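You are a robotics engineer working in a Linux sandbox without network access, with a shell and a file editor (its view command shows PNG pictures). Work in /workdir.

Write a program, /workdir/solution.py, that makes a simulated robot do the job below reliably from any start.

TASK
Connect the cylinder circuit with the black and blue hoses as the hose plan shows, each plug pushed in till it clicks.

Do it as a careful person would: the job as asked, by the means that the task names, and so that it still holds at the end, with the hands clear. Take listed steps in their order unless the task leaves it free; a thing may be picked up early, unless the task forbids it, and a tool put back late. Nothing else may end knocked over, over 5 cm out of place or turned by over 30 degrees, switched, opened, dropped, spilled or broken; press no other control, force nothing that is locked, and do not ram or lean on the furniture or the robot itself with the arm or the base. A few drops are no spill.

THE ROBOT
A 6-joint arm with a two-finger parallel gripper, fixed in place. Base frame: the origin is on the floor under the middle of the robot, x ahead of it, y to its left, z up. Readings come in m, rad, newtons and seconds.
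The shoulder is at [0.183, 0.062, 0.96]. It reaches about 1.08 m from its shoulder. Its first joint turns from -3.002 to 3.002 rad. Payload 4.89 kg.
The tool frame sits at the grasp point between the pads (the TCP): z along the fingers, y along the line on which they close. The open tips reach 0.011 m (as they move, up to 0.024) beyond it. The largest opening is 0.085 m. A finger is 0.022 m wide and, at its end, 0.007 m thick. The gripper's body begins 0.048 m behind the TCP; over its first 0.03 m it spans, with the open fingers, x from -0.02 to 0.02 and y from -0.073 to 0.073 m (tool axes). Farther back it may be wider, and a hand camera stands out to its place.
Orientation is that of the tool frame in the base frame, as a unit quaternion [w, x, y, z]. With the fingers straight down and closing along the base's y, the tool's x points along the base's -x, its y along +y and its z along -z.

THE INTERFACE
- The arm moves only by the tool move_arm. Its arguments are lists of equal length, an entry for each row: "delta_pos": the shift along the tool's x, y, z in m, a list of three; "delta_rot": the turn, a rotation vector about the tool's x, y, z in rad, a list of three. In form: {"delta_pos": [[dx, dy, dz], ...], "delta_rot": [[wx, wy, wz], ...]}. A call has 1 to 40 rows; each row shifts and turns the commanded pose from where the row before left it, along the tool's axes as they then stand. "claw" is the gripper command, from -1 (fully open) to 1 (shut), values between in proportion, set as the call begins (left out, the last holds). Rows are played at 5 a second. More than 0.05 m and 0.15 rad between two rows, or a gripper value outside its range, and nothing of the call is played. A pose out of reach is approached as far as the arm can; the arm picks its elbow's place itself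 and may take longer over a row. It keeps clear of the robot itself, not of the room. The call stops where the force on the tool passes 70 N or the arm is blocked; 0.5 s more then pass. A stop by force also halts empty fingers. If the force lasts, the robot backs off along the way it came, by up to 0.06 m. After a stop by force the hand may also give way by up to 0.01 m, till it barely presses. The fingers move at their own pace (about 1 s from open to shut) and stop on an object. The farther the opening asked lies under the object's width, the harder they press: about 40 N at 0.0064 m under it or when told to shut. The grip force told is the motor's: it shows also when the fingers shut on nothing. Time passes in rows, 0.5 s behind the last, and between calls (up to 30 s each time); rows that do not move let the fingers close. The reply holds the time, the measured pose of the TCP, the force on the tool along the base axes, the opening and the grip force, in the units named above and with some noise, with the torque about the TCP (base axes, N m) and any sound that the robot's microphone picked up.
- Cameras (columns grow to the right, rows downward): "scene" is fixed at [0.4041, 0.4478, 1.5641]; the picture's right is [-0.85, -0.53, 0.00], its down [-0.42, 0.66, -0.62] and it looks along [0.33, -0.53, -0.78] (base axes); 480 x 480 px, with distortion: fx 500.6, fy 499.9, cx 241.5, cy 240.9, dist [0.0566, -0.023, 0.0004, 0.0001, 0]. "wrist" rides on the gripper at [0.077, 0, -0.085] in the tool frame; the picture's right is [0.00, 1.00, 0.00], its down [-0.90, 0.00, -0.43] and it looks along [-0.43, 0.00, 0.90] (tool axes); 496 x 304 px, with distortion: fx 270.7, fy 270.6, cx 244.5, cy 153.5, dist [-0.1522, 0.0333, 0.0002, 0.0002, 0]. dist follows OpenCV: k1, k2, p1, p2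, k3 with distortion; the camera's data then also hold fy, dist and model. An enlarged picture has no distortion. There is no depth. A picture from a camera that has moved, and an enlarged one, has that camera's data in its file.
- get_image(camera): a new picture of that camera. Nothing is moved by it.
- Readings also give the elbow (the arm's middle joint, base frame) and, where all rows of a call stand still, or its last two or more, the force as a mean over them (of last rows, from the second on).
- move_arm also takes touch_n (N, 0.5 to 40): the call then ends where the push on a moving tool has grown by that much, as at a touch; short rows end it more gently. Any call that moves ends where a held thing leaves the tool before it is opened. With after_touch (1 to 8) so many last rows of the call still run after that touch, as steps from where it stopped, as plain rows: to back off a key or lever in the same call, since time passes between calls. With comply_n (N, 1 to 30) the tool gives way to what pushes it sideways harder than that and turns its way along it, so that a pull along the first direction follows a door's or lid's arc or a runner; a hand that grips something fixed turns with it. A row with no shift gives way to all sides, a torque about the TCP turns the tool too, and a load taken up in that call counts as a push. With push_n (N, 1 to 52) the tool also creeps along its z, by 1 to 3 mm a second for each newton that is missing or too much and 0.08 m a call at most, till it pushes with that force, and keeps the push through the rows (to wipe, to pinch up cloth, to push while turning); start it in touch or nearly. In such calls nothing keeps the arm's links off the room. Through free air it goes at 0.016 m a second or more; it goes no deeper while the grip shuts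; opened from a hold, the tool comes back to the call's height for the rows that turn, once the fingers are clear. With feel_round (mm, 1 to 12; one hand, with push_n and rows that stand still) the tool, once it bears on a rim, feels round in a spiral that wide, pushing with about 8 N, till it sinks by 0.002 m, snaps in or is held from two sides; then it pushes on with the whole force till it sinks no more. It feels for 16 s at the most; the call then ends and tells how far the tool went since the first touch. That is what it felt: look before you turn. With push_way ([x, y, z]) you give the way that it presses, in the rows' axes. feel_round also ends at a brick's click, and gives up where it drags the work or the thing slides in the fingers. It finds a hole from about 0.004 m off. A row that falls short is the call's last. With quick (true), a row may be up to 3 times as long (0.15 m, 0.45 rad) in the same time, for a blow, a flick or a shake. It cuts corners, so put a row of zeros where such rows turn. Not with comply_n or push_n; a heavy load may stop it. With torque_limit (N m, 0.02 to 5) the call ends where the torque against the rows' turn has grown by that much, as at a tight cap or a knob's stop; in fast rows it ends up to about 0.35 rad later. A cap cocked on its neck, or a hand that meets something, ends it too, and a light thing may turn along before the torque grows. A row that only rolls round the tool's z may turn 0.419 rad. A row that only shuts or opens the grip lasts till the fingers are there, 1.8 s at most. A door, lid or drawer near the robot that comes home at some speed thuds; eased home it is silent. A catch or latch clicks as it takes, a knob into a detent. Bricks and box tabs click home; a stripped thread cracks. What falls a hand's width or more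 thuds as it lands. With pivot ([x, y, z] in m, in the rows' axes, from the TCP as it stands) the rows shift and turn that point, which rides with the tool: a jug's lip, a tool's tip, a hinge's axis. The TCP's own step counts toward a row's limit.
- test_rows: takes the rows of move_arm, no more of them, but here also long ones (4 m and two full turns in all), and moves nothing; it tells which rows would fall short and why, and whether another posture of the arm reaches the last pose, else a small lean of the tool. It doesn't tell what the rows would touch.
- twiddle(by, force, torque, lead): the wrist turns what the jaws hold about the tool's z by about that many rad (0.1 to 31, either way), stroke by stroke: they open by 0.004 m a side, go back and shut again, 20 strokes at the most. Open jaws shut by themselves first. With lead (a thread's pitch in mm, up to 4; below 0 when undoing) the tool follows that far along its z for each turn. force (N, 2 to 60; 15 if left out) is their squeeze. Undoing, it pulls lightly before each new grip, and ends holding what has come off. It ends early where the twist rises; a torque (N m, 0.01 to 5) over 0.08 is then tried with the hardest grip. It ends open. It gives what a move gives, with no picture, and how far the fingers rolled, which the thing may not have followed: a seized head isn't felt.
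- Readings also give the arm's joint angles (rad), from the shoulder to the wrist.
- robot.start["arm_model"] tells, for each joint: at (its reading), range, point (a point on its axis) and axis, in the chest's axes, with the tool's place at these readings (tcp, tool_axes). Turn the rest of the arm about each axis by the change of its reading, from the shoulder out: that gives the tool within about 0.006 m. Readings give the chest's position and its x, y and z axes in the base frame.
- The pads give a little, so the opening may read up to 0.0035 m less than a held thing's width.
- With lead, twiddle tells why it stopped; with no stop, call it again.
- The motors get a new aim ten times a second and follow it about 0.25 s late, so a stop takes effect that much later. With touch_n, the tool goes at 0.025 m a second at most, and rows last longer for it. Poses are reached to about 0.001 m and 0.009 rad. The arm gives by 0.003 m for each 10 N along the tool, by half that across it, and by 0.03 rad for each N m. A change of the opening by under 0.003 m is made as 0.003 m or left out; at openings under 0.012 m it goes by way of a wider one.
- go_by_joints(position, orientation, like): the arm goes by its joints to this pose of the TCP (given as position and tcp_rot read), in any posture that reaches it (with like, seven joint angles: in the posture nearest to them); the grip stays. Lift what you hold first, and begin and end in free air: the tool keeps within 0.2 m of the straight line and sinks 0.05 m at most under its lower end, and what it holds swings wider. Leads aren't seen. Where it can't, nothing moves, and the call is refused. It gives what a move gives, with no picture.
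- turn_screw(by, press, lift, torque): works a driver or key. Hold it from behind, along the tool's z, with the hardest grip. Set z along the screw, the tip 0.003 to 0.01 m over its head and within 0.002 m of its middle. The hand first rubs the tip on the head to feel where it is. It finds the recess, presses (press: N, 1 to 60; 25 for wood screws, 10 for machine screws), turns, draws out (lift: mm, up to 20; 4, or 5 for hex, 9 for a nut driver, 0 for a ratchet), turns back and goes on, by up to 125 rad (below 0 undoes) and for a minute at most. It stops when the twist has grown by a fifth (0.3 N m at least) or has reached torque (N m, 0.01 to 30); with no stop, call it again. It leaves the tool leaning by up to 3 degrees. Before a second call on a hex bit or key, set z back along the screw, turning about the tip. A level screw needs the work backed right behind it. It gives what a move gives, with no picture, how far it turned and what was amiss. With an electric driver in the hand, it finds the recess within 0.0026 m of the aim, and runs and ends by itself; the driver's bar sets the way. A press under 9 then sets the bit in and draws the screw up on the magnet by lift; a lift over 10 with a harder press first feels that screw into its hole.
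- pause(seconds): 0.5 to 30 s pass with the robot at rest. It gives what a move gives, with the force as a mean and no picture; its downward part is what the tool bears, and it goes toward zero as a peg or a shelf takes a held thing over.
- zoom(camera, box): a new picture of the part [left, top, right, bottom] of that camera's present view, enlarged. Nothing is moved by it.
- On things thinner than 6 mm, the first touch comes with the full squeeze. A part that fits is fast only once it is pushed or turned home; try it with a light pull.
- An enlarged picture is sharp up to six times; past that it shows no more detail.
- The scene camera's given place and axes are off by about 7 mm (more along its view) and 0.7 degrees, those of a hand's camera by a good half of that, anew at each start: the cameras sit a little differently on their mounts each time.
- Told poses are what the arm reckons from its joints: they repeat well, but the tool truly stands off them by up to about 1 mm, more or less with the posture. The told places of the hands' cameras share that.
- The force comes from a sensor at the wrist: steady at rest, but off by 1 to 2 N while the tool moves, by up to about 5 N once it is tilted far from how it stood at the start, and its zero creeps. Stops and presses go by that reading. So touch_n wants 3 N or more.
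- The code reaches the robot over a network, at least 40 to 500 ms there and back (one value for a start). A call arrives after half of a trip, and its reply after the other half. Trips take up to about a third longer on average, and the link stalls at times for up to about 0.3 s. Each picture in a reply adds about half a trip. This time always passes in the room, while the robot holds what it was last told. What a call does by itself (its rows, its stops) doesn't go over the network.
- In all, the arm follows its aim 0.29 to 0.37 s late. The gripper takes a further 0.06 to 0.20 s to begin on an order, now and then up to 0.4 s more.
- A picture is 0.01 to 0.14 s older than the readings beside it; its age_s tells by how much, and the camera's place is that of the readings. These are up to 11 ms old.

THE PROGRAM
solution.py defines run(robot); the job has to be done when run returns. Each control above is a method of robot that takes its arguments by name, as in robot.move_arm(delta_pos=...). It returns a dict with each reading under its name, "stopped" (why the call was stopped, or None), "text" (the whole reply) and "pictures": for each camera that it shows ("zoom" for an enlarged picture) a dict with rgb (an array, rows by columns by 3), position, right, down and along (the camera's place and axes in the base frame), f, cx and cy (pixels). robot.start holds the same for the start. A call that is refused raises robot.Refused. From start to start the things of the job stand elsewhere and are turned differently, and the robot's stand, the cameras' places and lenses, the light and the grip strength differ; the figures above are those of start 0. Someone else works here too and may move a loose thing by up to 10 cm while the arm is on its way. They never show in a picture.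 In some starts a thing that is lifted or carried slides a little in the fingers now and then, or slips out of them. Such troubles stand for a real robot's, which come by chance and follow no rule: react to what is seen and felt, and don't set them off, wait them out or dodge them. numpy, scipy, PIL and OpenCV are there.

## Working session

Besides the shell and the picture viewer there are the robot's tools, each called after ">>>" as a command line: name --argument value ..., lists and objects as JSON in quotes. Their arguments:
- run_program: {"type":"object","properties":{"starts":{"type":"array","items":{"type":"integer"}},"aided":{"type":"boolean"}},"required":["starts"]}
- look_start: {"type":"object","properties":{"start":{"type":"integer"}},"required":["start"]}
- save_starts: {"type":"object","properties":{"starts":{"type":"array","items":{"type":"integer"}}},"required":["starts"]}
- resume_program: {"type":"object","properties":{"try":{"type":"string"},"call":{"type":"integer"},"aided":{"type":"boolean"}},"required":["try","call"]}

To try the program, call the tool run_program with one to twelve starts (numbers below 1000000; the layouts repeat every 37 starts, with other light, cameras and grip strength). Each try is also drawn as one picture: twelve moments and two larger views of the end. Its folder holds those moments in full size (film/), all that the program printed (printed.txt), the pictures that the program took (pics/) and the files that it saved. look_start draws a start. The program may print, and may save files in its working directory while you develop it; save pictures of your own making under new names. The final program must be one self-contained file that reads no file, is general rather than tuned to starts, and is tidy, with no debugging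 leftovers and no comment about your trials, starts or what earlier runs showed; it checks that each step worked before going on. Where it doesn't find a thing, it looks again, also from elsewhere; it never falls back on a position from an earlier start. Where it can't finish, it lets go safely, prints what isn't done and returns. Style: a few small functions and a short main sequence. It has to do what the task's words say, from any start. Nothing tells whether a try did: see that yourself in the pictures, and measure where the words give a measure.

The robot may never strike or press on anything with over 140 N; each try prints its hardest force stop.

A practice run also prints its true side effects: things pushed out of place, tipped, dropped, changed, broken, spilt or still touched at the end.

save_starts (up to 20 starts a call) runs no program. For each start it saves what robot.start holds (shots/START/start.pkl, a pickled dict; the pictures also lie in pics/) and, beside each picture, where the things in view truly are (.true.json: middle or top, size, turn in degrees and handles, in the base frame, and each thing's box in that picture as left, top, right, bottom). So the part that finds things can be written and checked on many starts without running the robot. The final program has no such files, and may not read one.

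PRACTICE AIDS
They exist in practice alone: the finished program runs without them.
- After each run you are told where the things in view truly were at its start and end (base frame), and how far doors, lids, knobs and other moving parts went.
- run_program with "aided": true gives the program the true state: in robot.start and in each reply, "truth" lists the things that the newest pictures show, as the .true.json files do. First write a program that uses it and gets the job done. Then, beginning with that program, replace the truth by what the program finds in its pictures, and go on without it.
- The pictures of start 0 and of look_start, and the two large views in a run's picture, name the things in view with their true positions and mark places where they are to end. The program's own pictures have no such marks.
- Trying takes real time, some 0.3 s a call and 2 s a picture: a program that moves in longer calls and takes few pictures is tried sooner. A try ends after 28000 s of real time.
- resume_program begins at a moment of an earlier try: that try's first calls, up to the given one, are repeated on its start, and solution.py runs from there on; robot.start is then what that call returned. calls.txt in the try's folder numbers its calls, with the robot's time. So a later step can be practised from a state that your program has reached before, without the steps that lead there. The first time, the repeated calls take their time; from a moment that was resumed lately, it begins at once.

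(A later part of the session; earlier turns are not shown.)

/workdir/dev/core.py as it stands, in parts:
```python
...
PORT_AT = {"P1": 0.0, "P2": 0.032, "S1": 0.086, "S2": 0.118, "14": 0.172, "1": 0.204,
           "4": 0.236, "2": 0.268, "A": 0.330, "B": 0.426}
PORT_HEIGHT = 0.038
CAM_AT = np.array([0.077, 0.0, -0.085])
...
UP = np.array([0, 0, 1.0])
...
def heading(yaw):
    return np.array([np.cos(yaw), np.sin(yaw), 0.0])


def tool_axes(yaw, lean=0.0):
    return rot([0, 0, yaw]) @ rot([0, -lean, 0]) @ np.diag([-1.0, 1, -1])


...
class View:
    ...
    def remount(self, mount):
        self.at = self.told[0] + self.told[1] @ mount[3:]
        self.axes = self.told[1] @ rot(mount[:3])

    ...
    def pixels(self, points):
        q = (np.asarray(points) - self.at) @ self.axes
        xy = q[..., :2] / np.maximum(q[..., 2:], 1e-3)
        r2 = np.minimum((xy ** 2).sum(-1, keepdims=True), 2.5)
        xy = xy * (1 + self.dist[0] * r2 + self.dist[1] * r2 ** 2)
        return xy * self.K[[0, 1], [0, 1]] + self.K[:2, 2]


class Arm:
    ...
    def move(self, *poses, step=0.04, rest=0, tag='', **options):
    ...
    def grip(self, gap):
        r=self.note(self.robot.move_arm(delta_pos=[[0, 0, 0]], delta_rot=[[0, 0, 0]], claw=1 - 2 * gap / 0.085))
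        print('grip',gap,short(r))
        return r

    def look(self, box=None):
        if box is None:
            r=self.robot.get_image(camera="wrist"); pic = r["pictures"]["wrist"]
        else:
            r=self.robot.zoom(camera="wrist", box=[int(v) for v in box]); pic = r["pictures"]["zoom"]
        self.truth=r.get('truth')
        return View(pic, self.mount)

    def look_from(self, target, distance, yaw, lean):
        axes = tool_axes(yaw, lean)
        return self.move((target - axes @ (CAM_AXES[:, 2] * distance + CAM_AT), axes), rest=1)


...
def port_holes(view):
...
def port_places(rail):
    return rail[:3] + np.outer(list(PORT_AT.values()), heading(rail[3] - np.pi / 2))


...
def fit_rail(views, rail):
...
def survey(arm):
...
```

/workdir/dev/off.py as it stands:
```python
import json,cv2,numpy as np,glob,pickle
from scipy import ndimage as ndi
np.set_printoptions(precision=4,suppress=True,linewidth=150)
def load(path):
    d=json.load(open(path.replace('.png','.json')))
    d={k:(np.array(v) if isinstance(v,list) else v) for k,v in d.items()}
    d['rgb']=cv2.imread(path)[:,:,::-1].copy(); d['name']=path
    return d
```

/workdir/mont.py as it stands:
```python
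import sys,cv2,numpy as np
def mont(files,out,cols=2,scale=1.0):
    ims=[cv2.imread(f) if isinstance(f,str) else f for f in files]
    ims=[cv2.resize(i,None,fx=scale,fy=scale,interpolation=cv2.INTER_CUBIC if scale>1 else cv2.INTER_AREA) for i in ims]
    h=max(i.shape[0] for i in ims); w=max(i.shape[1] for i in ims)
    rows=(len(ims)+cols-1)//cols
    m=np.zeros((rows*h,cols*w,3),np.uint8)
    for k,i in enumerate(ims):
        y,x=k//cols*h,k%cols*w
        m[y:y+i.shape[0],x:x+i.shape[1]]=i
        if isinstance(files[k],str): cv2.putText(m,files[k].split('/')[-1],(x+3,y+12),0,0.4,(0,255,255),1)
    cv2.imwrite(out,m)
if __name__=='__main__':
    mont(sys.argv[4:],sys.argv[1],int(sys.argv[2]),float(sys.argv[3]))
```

```bash
cd /workdir; P=runs/006_start0/pics; cut -c1-250 runs/006_start0/printed.txt | head -27; python3 mont.py pics/a.png 3 1 $(ls $P/*.png | tail -n +10)
```

```text
move  [ 0.6175 -0.05    1.0104] t=2.7 p=[0.6175, -0.0489, 1.0103] F=[0.1, -1.4, 0.6] T=[0.15, 0.01, 0.08] gap=0.0852 g=0.1 
rail 9.260165602028803 [ 0.8738  0.2058  0.778  -0.0043]
move  [0.8324 0.1179 0.8601] t=5.7 p=[0.8326, 0.1183, 0.8601] F=[0.3, -0.7, 0.8] T=[0.07, 0.06, 0.06] gap=0.0852 g=0.0 
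move  [0.8116 0.006  0.961 ] t=8.2 p=[0.8116, 0.0064, 0.961] F=[-0.2, -0.9, 0.7] T=[0.13, -0.03, 0.02] gap=0.0852 g=0.1 
move  [0.8168 0.006  0.844 ] t=10.3 p=[0.8167, 0.0062, 0.8442] F=[-0.6, -0.3, 1.2] T=[0.02, 0.03, 0.09] gap=0.0852 g=0.1 
move  [ 0.8313 -0.126   0.8601] t=12.4 p=[0.8312, -0.1259, 0.8601] F=[-0.4, -0.3, 0.7] T=[0.07, -0.03, 0.06] gap=0.0852 g=0.0 
fit 17 [ 0.0082  0.0088 -0.0005  0.0002  0.0011  0.005   0.8685  0.2088  0.7781 -0.0026] 1.9006775596352303 [0.0029 0.0013 0.0026 0.0009 0.0012 0.0005 0.0005 0.0008 0.0008 0.0035]
move  [0.8052 0.18   0.8215] t=16.7 p=[0.8055, 0.1802, 0.8214] F=[0.4, -0.4, 0.8] T=[0.03, -0.01, -0.01] gap=0.0283 g=0.0 
move  [0.8052 0.18   0.7715] t=18.0 p=[0.8056, 0.1805, 0.7715] F=[0.1, 0.5, 1.0] T=[-0.11, -0.01, 0.01] gap=0.0283 g=0.1 
move  [0.8052 0.18   0.7615] t=19.9 p=[0.8058, 0.1803, 0.7656] F=[0.1, -0.1, 1.6] T=[-0.02, 0.01, 0.02] gap=0.0283 g=0.5 stopped in row 6: the force on the tool changed by as much as was asked; the commanded pose now lies on the row's line, as far al
grip 0 t=21.4 p=[0.8058, 0.1803, 0.7664] F=[-0.4, 0.1, 2.9] T=[-0.06, -0.05, -0.02] gap=0.0149 g=40.0 mean force: [-0.12, -0.15, 2.44]
move  [0.8052 0.18   0.8215] t=22.9 p=[0.8053, 0.1803, 0.8214] F=[0.3, 0.2, 0.5] T=[-0.07, -0.01, -0.02] gap=0.0149 g=39.4 
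[('blac', [0.805, 0.186, 0.802], 35.0, 90), ('blac', [0.829, -0.063, 0.747], -100.0, 90), ('blac', [0.751, -0.045, 0.746], 179.0, 90), ('blac', [0.74, -0.304, 0.746], 176.0, 90), ('blue', [0.725, 0.193, 0.746], -172.0, 90), ('blue', [0.814, -0.207, 0
move  [0.8044 0.1769 0.8231] t=26.4 p=[0.804, 0.1776, 0.8224] F=[0.1, -0.9, 0.0] T=[0.13, -0.01, 0.04] gap=0.0149 g=39.8 
move  [0.8344 0.1769 0.7931] t=27.9 p=[0.8337, 0.177, 0.7928] F=[-0.4, -0.8, 0.6] T=[0.1, -0.04, 0.08] gap=0.0149 g=39.9 mean force: [0.16, -0.65, 0.24]
[('blac', [0.84, 0.177, 0.773], -23.0, 91), ('blac', [0.751, -0.045, 0.746], 179.0, 90), ('blue', [0.725, 0.193, 0.746], -172.0, 90), ('blue', [0.814, -0.207, 0.746], -173.0, 90), ('blue', [0.663, 0.209, 0.746], -171.0, 90), ('blue', [0.764, -0.187, 
move 0.022 [0.8424 0.1768 0.7931] t=29.9 p=[0.8424, 0.1769, 0.7928] F=[-0.4, -0.8, 0.9] T=[0.1, -0.05, 0.06] gap=0.0149 g=39.8 mean force: [-0.3, -0.69, 0.64]
move 0.020 [0.8444 0.1768 0.7931] t=31.2 p=[0.8433, 0.1769, 0.7928] F=[-4.1, -1.3, 1.1] T=[0.02, 0.0, 0.02] gap=0.0149 g=39.7 mean force: [-2.94, -0.14, 0.87]
move 0.018 [0.8464 0.1768 0.7931] t=32.5 p=[0.8434, 0.1769, 0.7928] F=[-8.5, -0.8, 1.6] T=[-0.02, 0.09, 0.01] gap=0.0149 g=39.4 mean force: [-8.58, -0.93, 1.56]
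move 0.016 [0.8484 0.1768 0.7931] t=33.9 p=[0.8435, 0.177, 0.793] F=[-16.2, -2.1, 2.4] T=[0.0, 0.22, 0.0] gap=0.0149 g=39.9 mean force: [-16.18, -1.86, 2.51]
move 0.014 [0.8504 0.1768 0.7931] t=35.3 p=[0.8438, 0.1772, 0.793] F=[-22.0, -2.7, 3.4] T=[-0.03, 0.33, -0.02] gap=0.0149 g=40.2 mean force: [-21.89, -2.36, 3.48]
move 0.012 [0.8524 0.1768 0.7931] t=36.6 p=[0.8448, 0.1769, 0.7925] F=[-23.2, -3.3, 3.1] T=[0.05, 0.34, -0.01] gap=0.0149 g=39.8 mean force: [-22.87, -3.01, 3.14]
move 0.010 [0.8544 0.1768 0.7931] t=38.0 p=[0.849, 0.1767, 0.7924] F=[-17.2, -2.3, 0.9] T=[0.0, 0.27, 0.02] gap=0.0132 g=39.6 mean force: [-18.51, -1.99, 0.79]
move 0.008 [0.8564 0.1768 0.7931] t=39.3 p=[0.8492, 0.1768, 0.7922] F=[-22.4, -3.0, 1.5] T=[-0.04, 0.28, -0.01] gap=0.0127 g=39.9 mean force: [-22.01, -2.91, 1.64]
move 0.006 [0.8584 0.1768 0.7931] t=40.7 p=[0.8514, 0.1767, 0.7912] F=[-21.7, -2.5, 0.9] T=[0.01, 0.31, 0.01] gap=0.0127 g=40.2 mean force: [-21.83, -2.56, 0.87]
move 0.004 [0.8604 0.1768 0.7931] t=42.0 p=[0.8529, 0.1769, 0.7906] F=[-21.6, -2.3, 0.2] T=[0.0, 0.28, 0.02] gap=0.0127 g=40.5 mean force: [-21.52, -2.47, -0.06]
move 0.002 [0.8624 0.1768 0.7931] t=43.4 p=[0.8531, 0.1769, 0.7908] F=[-29.6, -2.8, 0.8] T=[0.05, 0.48, 0.05] gap=0.0127 g=39.0 mean force: [-29.24, -2.84, 0.57]
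```

View /workdir/pics/a.png

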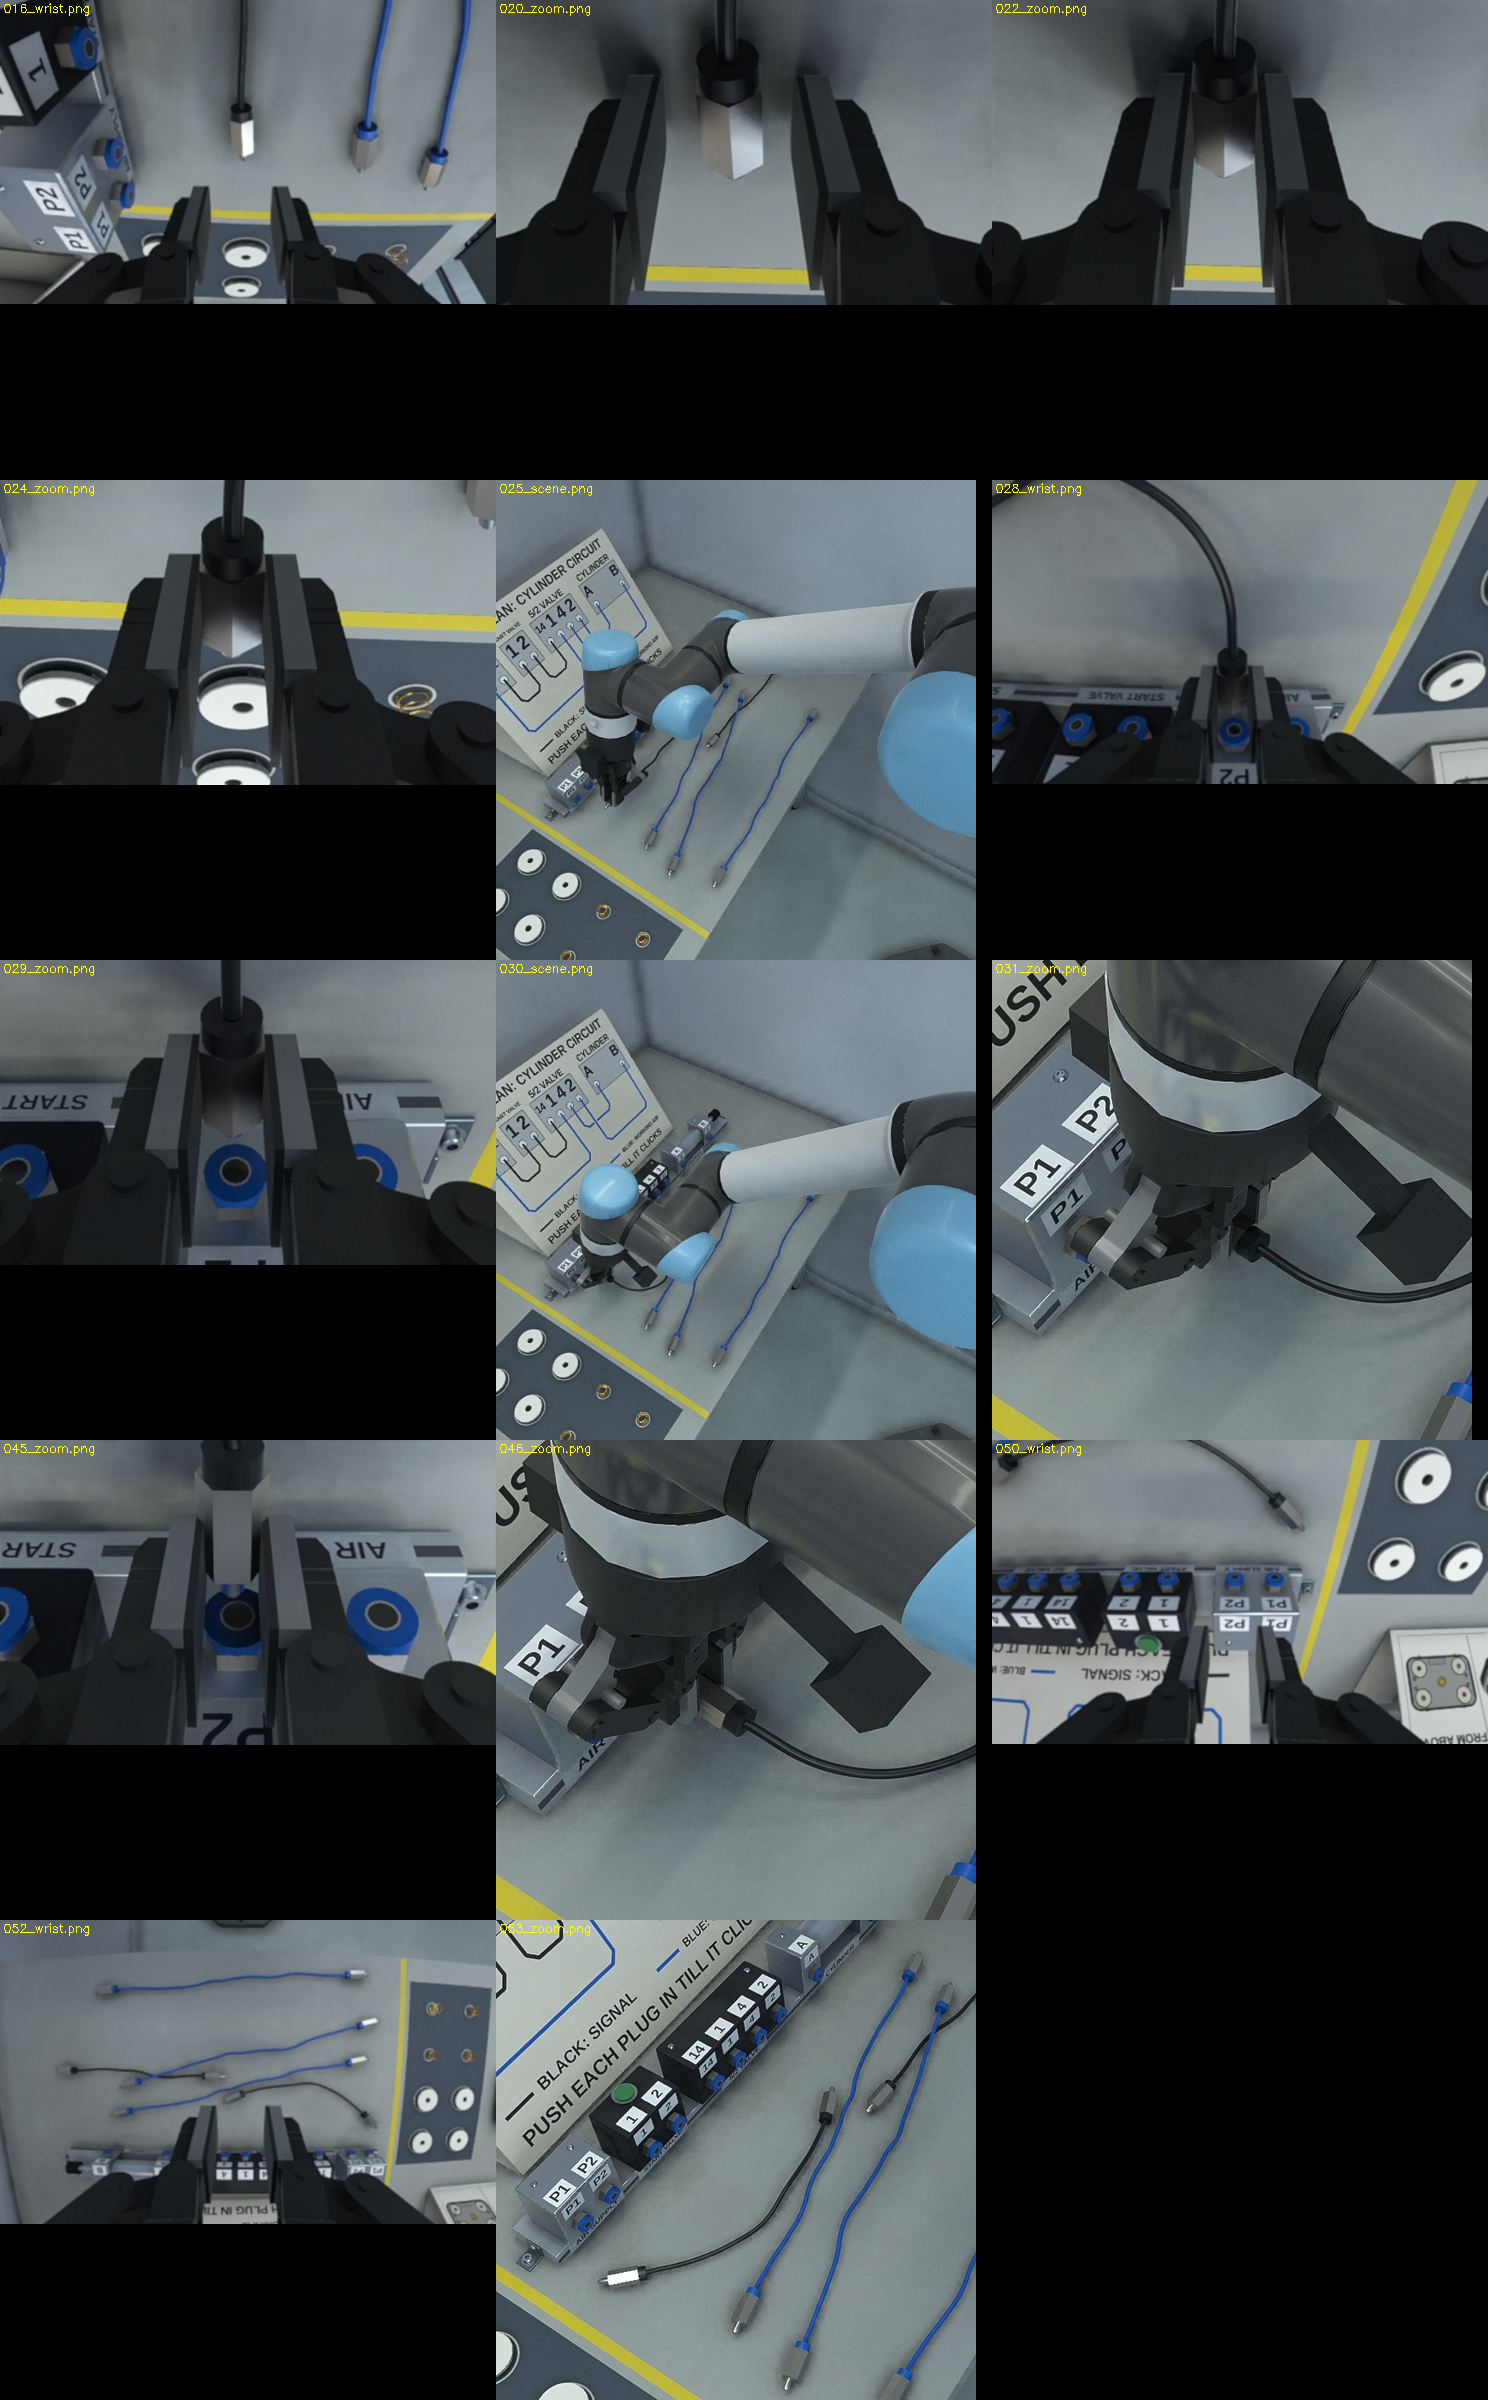

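```bash
cd /workdir; head -20 runs/006_start0/calls.txt | tr '\n' ';'; grep "stopped in" runs/006_start0/printed.txt; cat > dev/exp.py <<'E'
def plugs(t):
    t=t['things'] if isinstance(t,dict) else t
    return [(x['name'][:4],x['centre'],x['yaw'],x['tilt']) for x in t if 'plug' in x['name']]
class Fake:
    pass
def attach(robot):
    if 'wrist' not in robot.start.get('pictures',{}):
        robot.start=robot.get_image(camera='wrist')
    arm=Arm(robot)
    arm.mount=np.array([0.0082,0.0088,-0.0005,0.0002,0.0011,0.005])
    return arm,np.array([0.8685,0.2088,0.7781,-0.0026])
def do(arm,rail,c,yaw,port,lean,pics=True):
    robot=arm.robot
    ports=dict(zip(PORT_AT,port_places(rail)))
    c=np.array(c); R=tool_axes(yaw,lean)
    drop=0.024*np.cos(lean)+0.011*np.sin(lean)+0.0005-0.0065
    off=lambda yaw: UP*drop-heading(yaw)*(drop*np.tan(lean)+0.0)
    arm.move((c+off(yaw)+UP*0.06,R),claw=1-2*0.026/0.085)
    arm.move((c+off(yaw)+UP*0.008,R))
    arm.move((c+off(yaw),R),step=0.002,touch_n=4)
    arm.grip(0)
    z0=arm.at[2]
    arm.look([206,170,290,250])
    arm.move((c+off(yaw)+UP*0.05,R),step=0.02)
    R=tool_axes(rail[3],lean); n=heading(rail[3])
    P=ports[port]+off(rail[3]); P[2]=z0+0.0316
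    arm.move((P-n*0.06+UP*0.02,R))
    arm.move((P-n*0.03,R),rest=2)
    arm.look([206,170,290,280]); print(plugs(arm.truth)[:2])
    for d in np.arange(0.020,0.0,-0.0015):
        r=arm.move((P-n*d,R),rest=2,tag=f'{d:.4f}')
        if r['ft_force'][0]<-19: break
    arm.look([206,170,290,280]); print(plugs(arm.truth)[:2])
    arm.move((P-n*0.016,R),rest=2,step=0.002,tag='pull')
    arm.move((P-n*0.012,R),rest=2,step=0.002,tag='back')
    arm.grip(0.022)
    arm.move((arm.aim[0]+UP*0.06,R))
    arm.look(); print(plugs(arm.truth))
    arm.look_from(np.array([0.78,0,0.74]),0.35,0,-0.3)
    arm.look()
E
cat dev/core.py dev/exp.py - > solution.py <<'E'
def run(robot):
    arm,rail=attach(robot)
    do(arm,rail,[0.805,0.186,0.7465],np.radians(93),'P2',0.0)
    robot.zoom(camera='scene',box=[40,220,200,380])
E
```

```text
1 2.7 s move_arm;2 2.8 s get_image;3 3.0 s zoom;4 3.1 s zoom;5 5.7 s move_arm;6 6.0 s zoom;7 8.2 s move_arm;8 8.3 s zoom;9 10.3 s move_arm;10 10.4 s zoom;11 12.4 s move_arm;12 12.5 s zoom;13 16.7 s move_arm;14 16.8 s get_image;15 18.0 s move_arm;16 19.9 s move_arm;17 20.0 s zoom;18 21.4 s move_arm;19 21.5 s zoom;20 22.9 s move_arm;move  [0.8052 0.18   0.7615] t=19.9 p=[0.8058, 0.1803, 0.7656] F=[0.1, -0.1, 1.6] T=[-0.02, 0.01, 0.02] gap=0.0283 g=0.5 stopped in row 6: the force on the tool changed by as much as was asked; the commanded pose now lies on the row's line, as far along as the tool got
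```

>>> resume_program --try "006_start0" --call 12 --aided true

```text
start 0: the program crashed; ended at 13 s after 1 calls; force stops 0; side effects: none; picture: runs/007_start0/film.png
truly, at the start (base frame, m): black hose middle [0.818, 0.057, 0.743]; black hose plug middle [0.805, 0.186, 0.746], turned -177.0 degrees; black hose plug middle [0.831, -0.072, 0.746], turned -176.0 degrees; black hose middle [0.745, -0.174, 0.743]; black hose plug middle [0.751, -0.045, 0.746], turned 179.0 degrees; black hose plug middle [0.74, -0.304, 0.746], turned 176.0 degrees; blue hose middle [0.769, -0.007, 0.743]; blue hose plug middle [0.725, 0.193, 0.746], turned -172.0 degrees; blue hose plug middle [0.814, -0.207, 0.746], turned -173.0 degrees; blue hose middle [0.713, 0.011, 0.743]; blue hose plug middle [0.663, 0.209, 0.746], turned -171.0 degrees; blue hose plug middle [0.764, -0.187, 0.747], turned -74.0 degrees; blue hose middle [0.597, -0.018, 0.743]; blue hose plug middle [0.585, 0.186, 0.746], turned 178.0 degrees; blue hose plug middle [0.609, -0.222, 0.746], turned 178.0 degrees
truly, at the end (base frame, m): black hose middle [0.818, 0.057, 0.743]; black hose plug middle [0.805, 0.186, 0.746], turned -177.0 degrees; black hose plug middle [0.831, -0.072, 0.746], turned -176.0 degrees; black hose middle [0.745, -0.174, 0.743]; black hose plug middle [0.751, -0.045, 0.746], turned 179.0 degrees; black hose plug middle [0.74, -0.304, 0.746], turned 176.0 degrees; blue hose middle [0.769, -0.007, 0.743]; blue hose plug middle [0.725, 0.193, 0.746], turned -172.0 degrees; blue hose plug middle [0.814, -0.207, 0.746], turned -173.0 degrees; blue hose middle [0.713, 0.011, 0.743]; blue hose plug middle [0.663, 0.209, 0.746], turned -171.0 degrees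; blue hose plug middle [0.764, -0.187, 0.747], turned -74.0 degrees; blue hose middle [0.597, -0.018, 0.743]; blue hose plug middle [0.585, 0.186, 0.746], turned 178.0 degrees; blue hose plug middle [0.609, -0.222, 0.746], turned 178.0 degrees; hose plan middle [1.072, -0.014, 0.873], turned -88.0 degrees
Traceback (most recent call last):
  File "solution.py", line 226, in run
    arm,rail=attach(robot)
             ~~~~~~^^^^^^^
  File "solution.py", line 193, in attach
    arm=Arm(robot)
  File "solution.py", line 64, in __init__
    self.note(robot.start)
    ~~~~~~~~~^^^^^^^^^^^^^
  File "solution.py", line 68, in note
    w, x, y, z = reply["tcp_rot"]
                 ~~~~~^^^^^^^^^^^
KeyError: 'tcp_rot'
```

```bash
cd /workdir; python3 - <<'E'
s=open('dev/exp.py').read()
s=s.replace("""        robot.start=robot.get_image(camera='wrist')
""","""        r=robot.move_arm(delta_pos=[[0,0,0]],delta_rot=[[0,0,0]]); r['pictures']=robot.get_image(camera='wrist')['pictures']; robot.start=r
""")
open('dev/exp.py','w').write(s)
E
cat dev/core.py dev/exp.py - > solution.py <<'E'
def run(robot):
    arm,rail=attach(robot)
    do(arm,rail,[0.805,0.186,0.7465],np.radians(93),'P2',0.0)
    robot.zoom(camera='scene',box=[40,220,200,380])
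E
```

```text
(no output)
```

>>> resume_program --try "006_start0" --call 12 --aided true

```text
start 0: the program ran to its end; ended at 55 s after 32 calls; force stops 0; side effects: none; picture: runs/008_start0/film.png
truly, at the start (base frame, m): black hose middle [0.818, 0.057, 0.743]; black hose plug middle [0.805, 0.186, 0.746], turned -177.0 degrees; black hose plug middle [0.831, -0.072, 0.746], turned -176.0 degrees; black hose middle [0.745, -0.174, 0.743]; black hose plug middle [0.751, -0.045, 0.746], turned 179.0 degrees; black hose plug middle [0.74, -0.304, 0.746], turned 176.0 degrees; blue hose middle [0.769, -0.007, 0.743]; blue hose plug middle [0.725, 0.193, 0.746], turned -172.0 degrees; blue hose plug middle [0.814, -0.207, 0.746], turned -173.0 degrees; blue hose middle [0.713, 0.011, 0.743]; blue hose plug middle [0.663, 0.209, 0.746], turned -171.0 degrees; blue hose plug middle [0.764, -0.187, 0.747], turned -74.0 degrees; blue hose middle [0.597, -0.018, 0.743]; blue hose plug middle [0.585, 0.186, 0.746], turned 178.0 degrees; blue hose plug middle [0.609, -0.222, 0.746], turned 178.0 degrees
truly, at the end (base frame, m): black hose middle [0.781, 0.109, 0.757]; black hose plug middle [0.855, 0.178, 0.779], turned 151.0 degrees; black hose plug middle [0.791, -0.01, 0.746], turned -156.0 degrees; black hose middle [0.745, -0.174, 0.743]; black hose plug middle [0.751, -0.045, 0.746], turned 179.0 degrees; black hose plug middle [0.74, -0.304, 0.746], turned 176.0 degrees; blue hose middle [0.769, -0.007, 0.743]; blue hose plug middle [0.725, 0.193, 0.746], turned -172.0 degrees; blue hose plug middle [0.814, -0.207, 0.746], turned -173.0 degrees; blue hose middle [0.713, 0.011, 0.743]; blue hose plug middle [0.663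, 0.209, 0.746], turned -171.0 degrees; blue hose plug middle [0.764, -0.187, 0.747], turned -74.0 degrees; blue hose middle [0.597, -0.018, 0.743]; blue hose plug middle [0.585, 0.186, 0.746], turned 178.0 degrees; blue hose plug middle [0.609, -0.222, 0.746], turned 178.0 degrees; hose plan middle [1.072, -0.014, 0.873], turned -88.0 degrees
]
move 0.0140 [0.8544 0.1768 0.7976] t=35.2 p=[0.8518, 0.1776, 0.7983] F=[-8.9, 1.1, -0.6] T=[0.02, 0.15, 0.04] gap=0.0149 g=39.7 mean force: [-8.76, 1.14, -0.87]
move 0.0125 [0.8559 0.1768 0.7976] t=36.5 p=[0.8531, 0.1776, 0.7985] F=[-10.2, 1.1, -0.8] T=[0.11, 0.13, 0.04] gap=0.0149 g=39.6 mean force: [-10.16, 1.21, -0.55]
move 0.0110 [0.8574 0.1768 0.7976] t=37.9 p=[0.8536, 0.1776, 0.7985] F=[-13.3, 1.0, 0.4] T=[0.09, 0.13, 0.04] gap=0.0149 g=39.6 mean force: [-12.91, 1.02, 0.12]
move 0.0095 [0.8589 0.1768 0.7976] t=39.2 p=[0.8542, 0.1776, 0.7983] F=[-15.9, 0.9, 0.9] T=[0.18, 0.2, 0.05] gap=0.0149 g=39.6 mean force: [-15.77, 1.05, 1.07]
move 0.0080 [0.8604 0.1768 0.7976] t=40.5 p=[0.8549, 0.1777, 0.7985] F=[-18.9, -0.1, 2.1] T=[0.12, 0.26, 0.03] gap=0.0149 g=39.4 mean force: [-18.84, -0.1, 2.05]
move 0.0065 [0.8619 0.1768 0.7976] t=41.9 p=[0.8581, 0.1776, 0.7981] F=[-14.6, 0.9, 0.3] T=[0.07, 0.18, 0.03] gap=0.0149 g=40.2 mean force: [-14.45, 0.82, 0.25] | heard: snap
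move 0.0050 [0.8634 0.1768 0.7976] t=43.2 p=[0.8581, 0.1776, 0.7981] F=[-18.0, 1.4, -0.4] T=[0.06, 0.23, 0.04] gap=0.0149 g=39.7 mean force: [-18.15, 0.98, -0.38]
move 0.0035 [0.8649 0.1768 0.7976] t=44.6 p=[0.8582, 0.1776, 0.7982] F=[-25.7, 0.3, 2.6] T=[0.05, 0.26, 0.03] gap=0.0149 g=39.9 mean force: [-24.5, -0.23, 2.61]
[('blac', [0.858, 0.178, 0.779], 165.0, 87), ('blac', [0.791, -0.01, 0.746], -155.0, 90)]
move pull [0.8524 0.1768 0.7976] t=47.3 p=[0.855, 0.1776, 0.7981] F=[10.1, 3.5, -5.8] T=[0.07, -0.12, 0.09] gap=0.0149 g=40.1 mean force: [10.02, 3.36, -5.79]
move back [0.8564 0.1768 0.7976] t=49.0 p=[0.8552, 0.1776, 0.7983] F=[-1.7, 2.5, -4.5] T=[0.03, 0.03, 0.07] gap=0.0149 g=39.2 mean force: [-1.62, 2.45, -4.14]
grip 0.022 t=51.0 p=[0.8552, 0.1776, 0.7984] F=[-0.2, -0.2, 0.6] T=[0.0, -0.07, 0.02] gap=0.0223 g=0.0 mean force: [-0.16, -0.03, 0.51]
move  [0.8564 0.1768 0.8576] t=52.2 p=[0.8567, 0.1765, 0.8602] F=[-0.2, -0.1, 0.2] T=[0.0, -0.05, 0.01] gap=0.0223 g=0.1 
[('blac', [0.855, 0.178, 0.779], 151.0, 88), ('blac', [0.791, -0.01, 0.746], -156.0, 90), ('blac', [0.751, -0.045, 0.746], 179.0, 90), ('blue', [0.725, 0.193, 0.746], -172.0, 90), ('blue', [0.814, -0.207, 0.746], -173.0, 90), ('blue', [0.663, 0.209, 0.746], -171.0, 90), ('blue', [0.764, -0.187, 0.747], -74.0, 88), ('blue', [0.585, 0.186, 0.746], 178.0, 90), ('blue', [0.609, -0.222, 0.746], 178.0, 90)]
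move  [0.7779 0.     0.9824] t=54.5 p=[0.7785, -0.0014, 0.9834] F=[0.5, 0.3, 0.5] T=[-0.04, 0.06, 0.0] gap=0.0223 g=0.0
```

```bash
cd /workdir; R=$(ls -d runs/* | tail -1); cut -c1-230 $R/printed.txt | sed 's/mean force/mF/' | head -16; python3 mont.py pics/a.png 3 1 $(ls $R/pics/*.png | tail -n 6)
```

```text
move  [0.805  0.186  0.8245] t=17.8 p=[0.8047, 0.1861, 0.8257] F=[-0.4, -0.1, 0.4] T=[0.02, -0.08, 0.01] gap=0.0264 g=0.2 
move  [0.805  0.186  0.7725] t=19.0 p=[0.8053, 0.1858, 0.7744] F=[-0.3, -0.5, 1.2] T=[0.08, -0.05, 0.04] gap=0.0264 g=0.0 
move  [0.805  0.186  0.7645] t=20.7 p=[0.8057, 0.1859, 0.7659] F=[0.3, -0.6, 0.4] T=[0.08, 0.02, 0.02] gap=0.0264 g=0.0 
grip 0 t=22.3 p=[0.8057, 0.1859, 0.766] F=[0.1, -0.3, 0.3] T=[0.03, 0.0, 0.03] gap=0.0149 g=39.1 mF: [0.28, -0.55, 0.54]
move  [0.805  0.186  0.8145] t=23.8 p=[0.805, 0.1857, 0.8165] F=[0.3, -1.0, 0.0] T=[0.12, 0.02, -0.02] gap=0.0149 g=39.8 
move  [0.8084 0.177  0.8176] t=26.9 p=[0.8093, 0.1766, 0.8198] F=[-0.2, -0.4, 0.7] T=[0.06, -0.07, 0.0] gap=0.0149 g=39.8 
move  [0.8384 0.1769 0.7976] t=28.2 p=[0.8383, 0.1767, 0.7995] F=[0.1, -0.7, 0.8] T=[0.07, -0.02, 0.03] gap=0.0149 g=40.0 mF: [0.41, -0.57, 0.64]
[('blac', [0.839, 0.177, 0.78], 171.0, 90), ('blac', [0.791, -0.01, 0.746], -152.0, 90)]
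move 0.0200 [0.8484 0.1769 0.7976] t=29.8 p=[0.8483, 0.1767, 0.7998] F=[-0.2, -0.8, 0.4] T=[0.1, -0.07, 0.01] gap=0.0149 g=39.9 mF: [-0.29, -0.67, 0.33]
move 0.0185 [0.8499 0.1768 0.7976] t=31.1 p=[0.8493, 0.1764, 0.7994] F=[-1.9, -0.1, -0.5] T=[0.08, -0.04, 0.01] gap=0.0149 g=40.5 mF: [-1.39, -0.2, -0.19]
move 0.0170 [0.8514 0.1768 0.7976] t=32.5 p=[0.8504, 0.1775, 0.7984] F=[-4.1, 1.4, -1.3] T=[0.06, 0.04, 0.03] gap=0.0149 g=39.1 mF: [-4.28, 1.49, -1.03]
move 0.0155 [0.8529 0.1768 0.7976] t=33.8 p=[0.8513, 0.1776, 0.7983] F=[-6.3, 1.5, -0.5] T=[0.0, 0.07, 0.04] gap=0.0149 g=40.1 mF: [-6.42, 1.38, -0.59]
move 0.0140 [0.8544 0.1768 0.7976] t=35.2 p=[0.8518, 0.1776, 0.7983] F=[-8.9, 1.1, -0.6] T=[0.02, 0.15, 0.04] gap=0.0149 g=39.7 mF: [-8.76, 1.14, -0.87]
move 0.0125 [0.8559 0.1768 0.7976] t=36.5 p=[0.8531, 0.1776, 0.7985] F=[-10.2, 1.1, -0.8] T=[0.11, 0.13, 0.04] gap=0.0149 g=39.6 mF: [-10.16, 1.21, -0.55]
move 0.0110 [0.8574 0.1768 0.7976] t=37.9 p=[0.8536, 0.1776, 0.7985] F=[-13.3, 1.0, 0.4] T=[0.09, 0.13, 0.04] gap=0.0149 g=39.6 mF: [-12.91, 1.02, 0.12]
move 0.0095 [0.8589 0.1768 0.7976] t=39.2 p=[0.8542, 0.1776, 0.7983] F=[-15.9, 0.9, 0.9] T=[0.18, 0.2, 0.05] gap=0.0149 g=39.6 mF: [-15.77, 1.05, 1.07]
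```

View /workdir/pics/a.png

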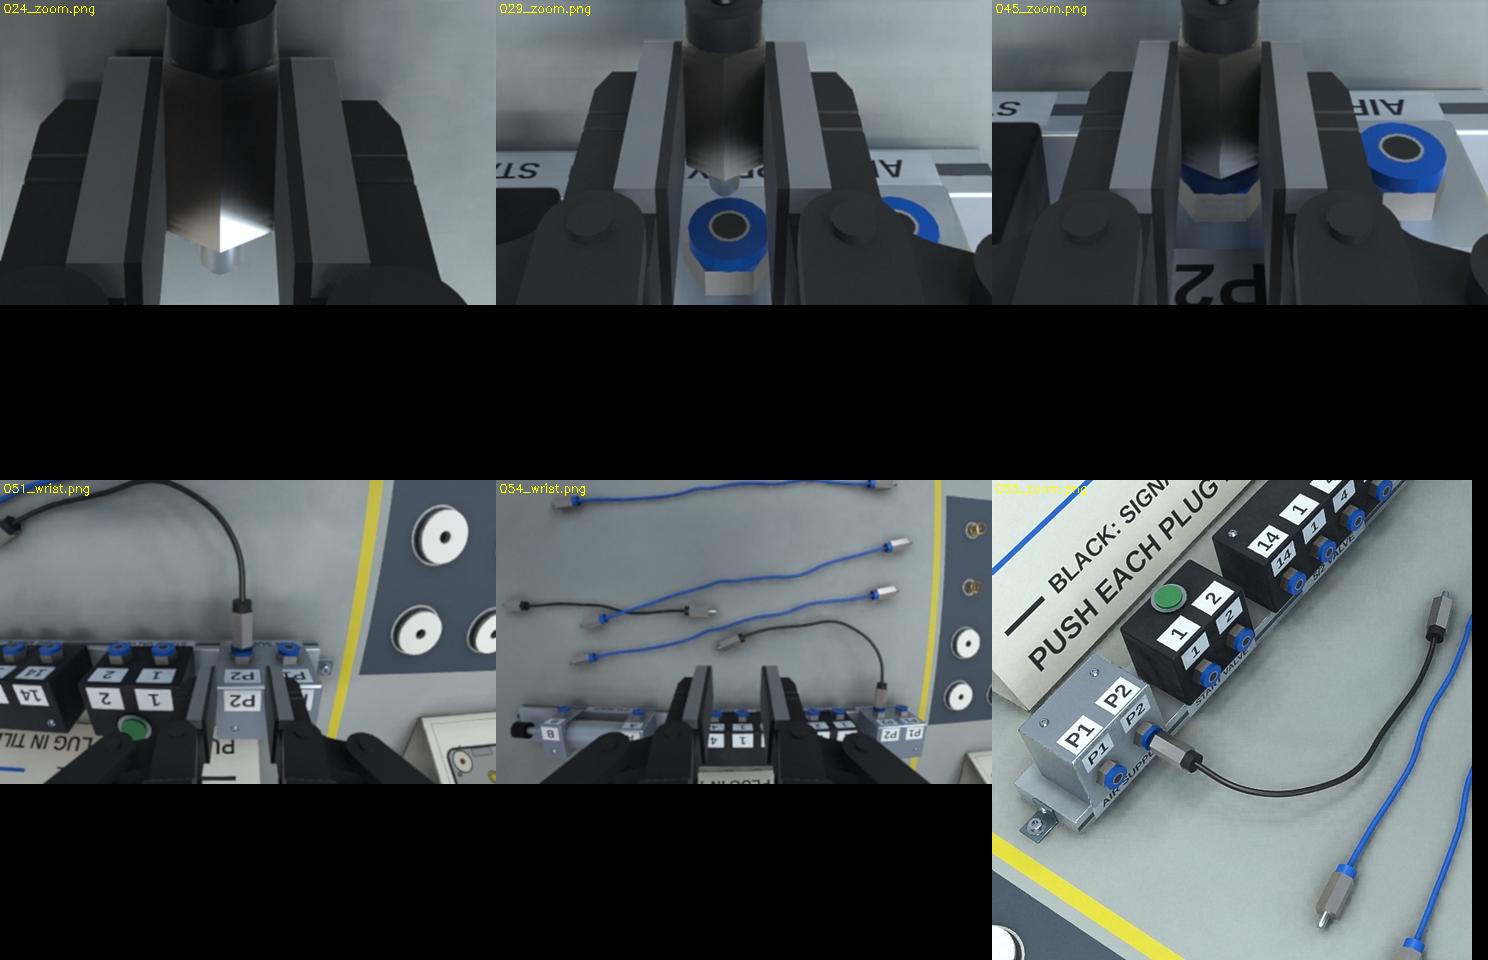

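```bash
cd /workdir; cat > dev/t2.py <<'E'
from off import *
from core import *
import sys
sys.path.append('..')
from mont import mont
fs=sorted(glob.glob('../runs/006_start0/pics/*.png'))[2:9]
views=[View(load(f),np.zeros(6)) for f in fs]
m,rail=fit_rail(views[3:],np.array([0.8738,0.2058,0.778,-0.0043]))
ims=[]
for v in views:
    v.remount(m); im=v.rgb[:,:,::-1].copy()
    px=v.pixels(port_places(rail))
    for h in port_holes(v):
        k=np.linalg.norm(px-h,axis=1).argmin()
        print(k,(px[k]-h).round(2),end=' ')
        cv2.circle(im,tuple(h.round().astype(int)),1,(0,0,255),-1)
    print(); ims.append(im)
mont(ims[1:],'../pics/a.png',3)
E
cd dev; python3 t2.py
```

```text
fit 17 [ 0.0082  0.0088 -0.0005  0.0002  0.0011  0.005   0.8685  0.2088  0.7781 -0.0026] 1.900677580237363 [0.0029 0.0013 0.0026 0.0009 0.0012 0.0005 0.0005 0.0008 0.0008 0.0035]

9 [4.74 0.21] 8 [-0.7   0.12] 7 [-0.35  0.18] 6 [-0.4   0.15] 
0 [-0.83 -0.21] 6 [-0.51  0.06] 5 [-0.45  0.04] 4 [-0.36 -0.03] 3 [-0.33 -0.1 ] 2 [-0.57 -0.23] 1 [-0.48 -0.26] 
3 [-0.05 -0.14] 2 [-0.02 -0.02] 1 [0.07 0.14] 0 [-0.1  -0.01] 
7 [-0.13 -0.06] 6 [-0.06 -0.03] 5 [-0.04  0.  ] 4 [0.09 0.02] 3 [0.1  0.11] 2 [-0.05  0.01] 
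7 [-0.28  0.31] 6 [0.01 0.07] 5 [0.17 0.09] 4 [0.31 0.03] 3 [ 0.03 -0.15] 
8 [-1.32  0.13] 9 [ 5.33 -2.66] 
```

View /workdir/pics/a.png

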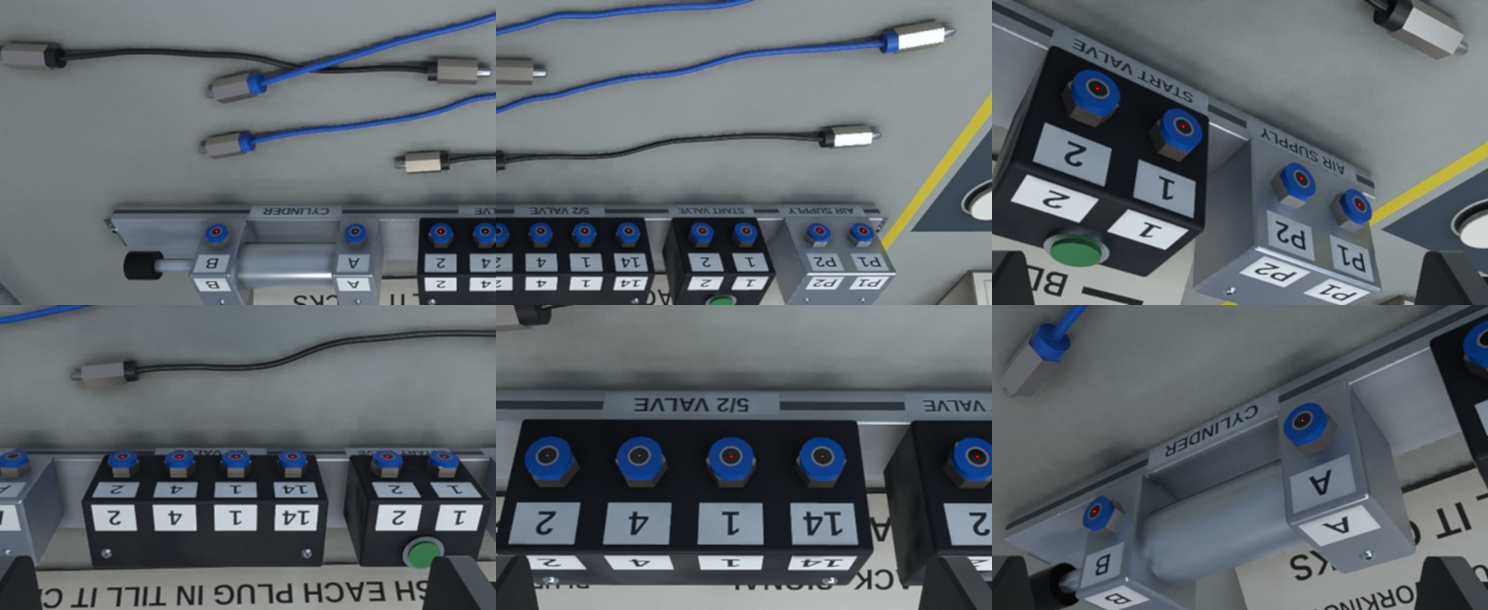

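```bash
cd /workdir; sed -i 's/"B": 0.426/"B": 0.430/; s/PORT_HEIGHT = 0.038/PORT_HEIGHT = 0.039/' dev/core.py; cat dev/core.py - > solution.py <<'E'
import pickle,sys
def run(robot):
    out=sys.stdout; sys.stdout=open('log.txt','w')
    arm=Arm(robot)
    rail=survey(arm)
    R=tool_axes(rail[3],-0.05)
    cam=rail[:3]+heading(rail[3]-np.pi/2)*0.32-heading(rail[3])*0.30+UP*0.48
    arm.move((cam-R@CAM_AT,R),rest=1)
    vs=[arm.look()]; t=arm.truth
    for b in ([20,0,250,141],[245,0,475,141],[20,100,250,241],[245,100,475,241]):
        vs.append(arm.look(b))
    pickle.dump(dict(rail=rail,mount=arm.mount,truth=t),open('data.pkl','wb'))
    sys.stdout.flush(); sys.stdout=out
    print(rail,arm.mount)
E
```

```text
(no output)
```

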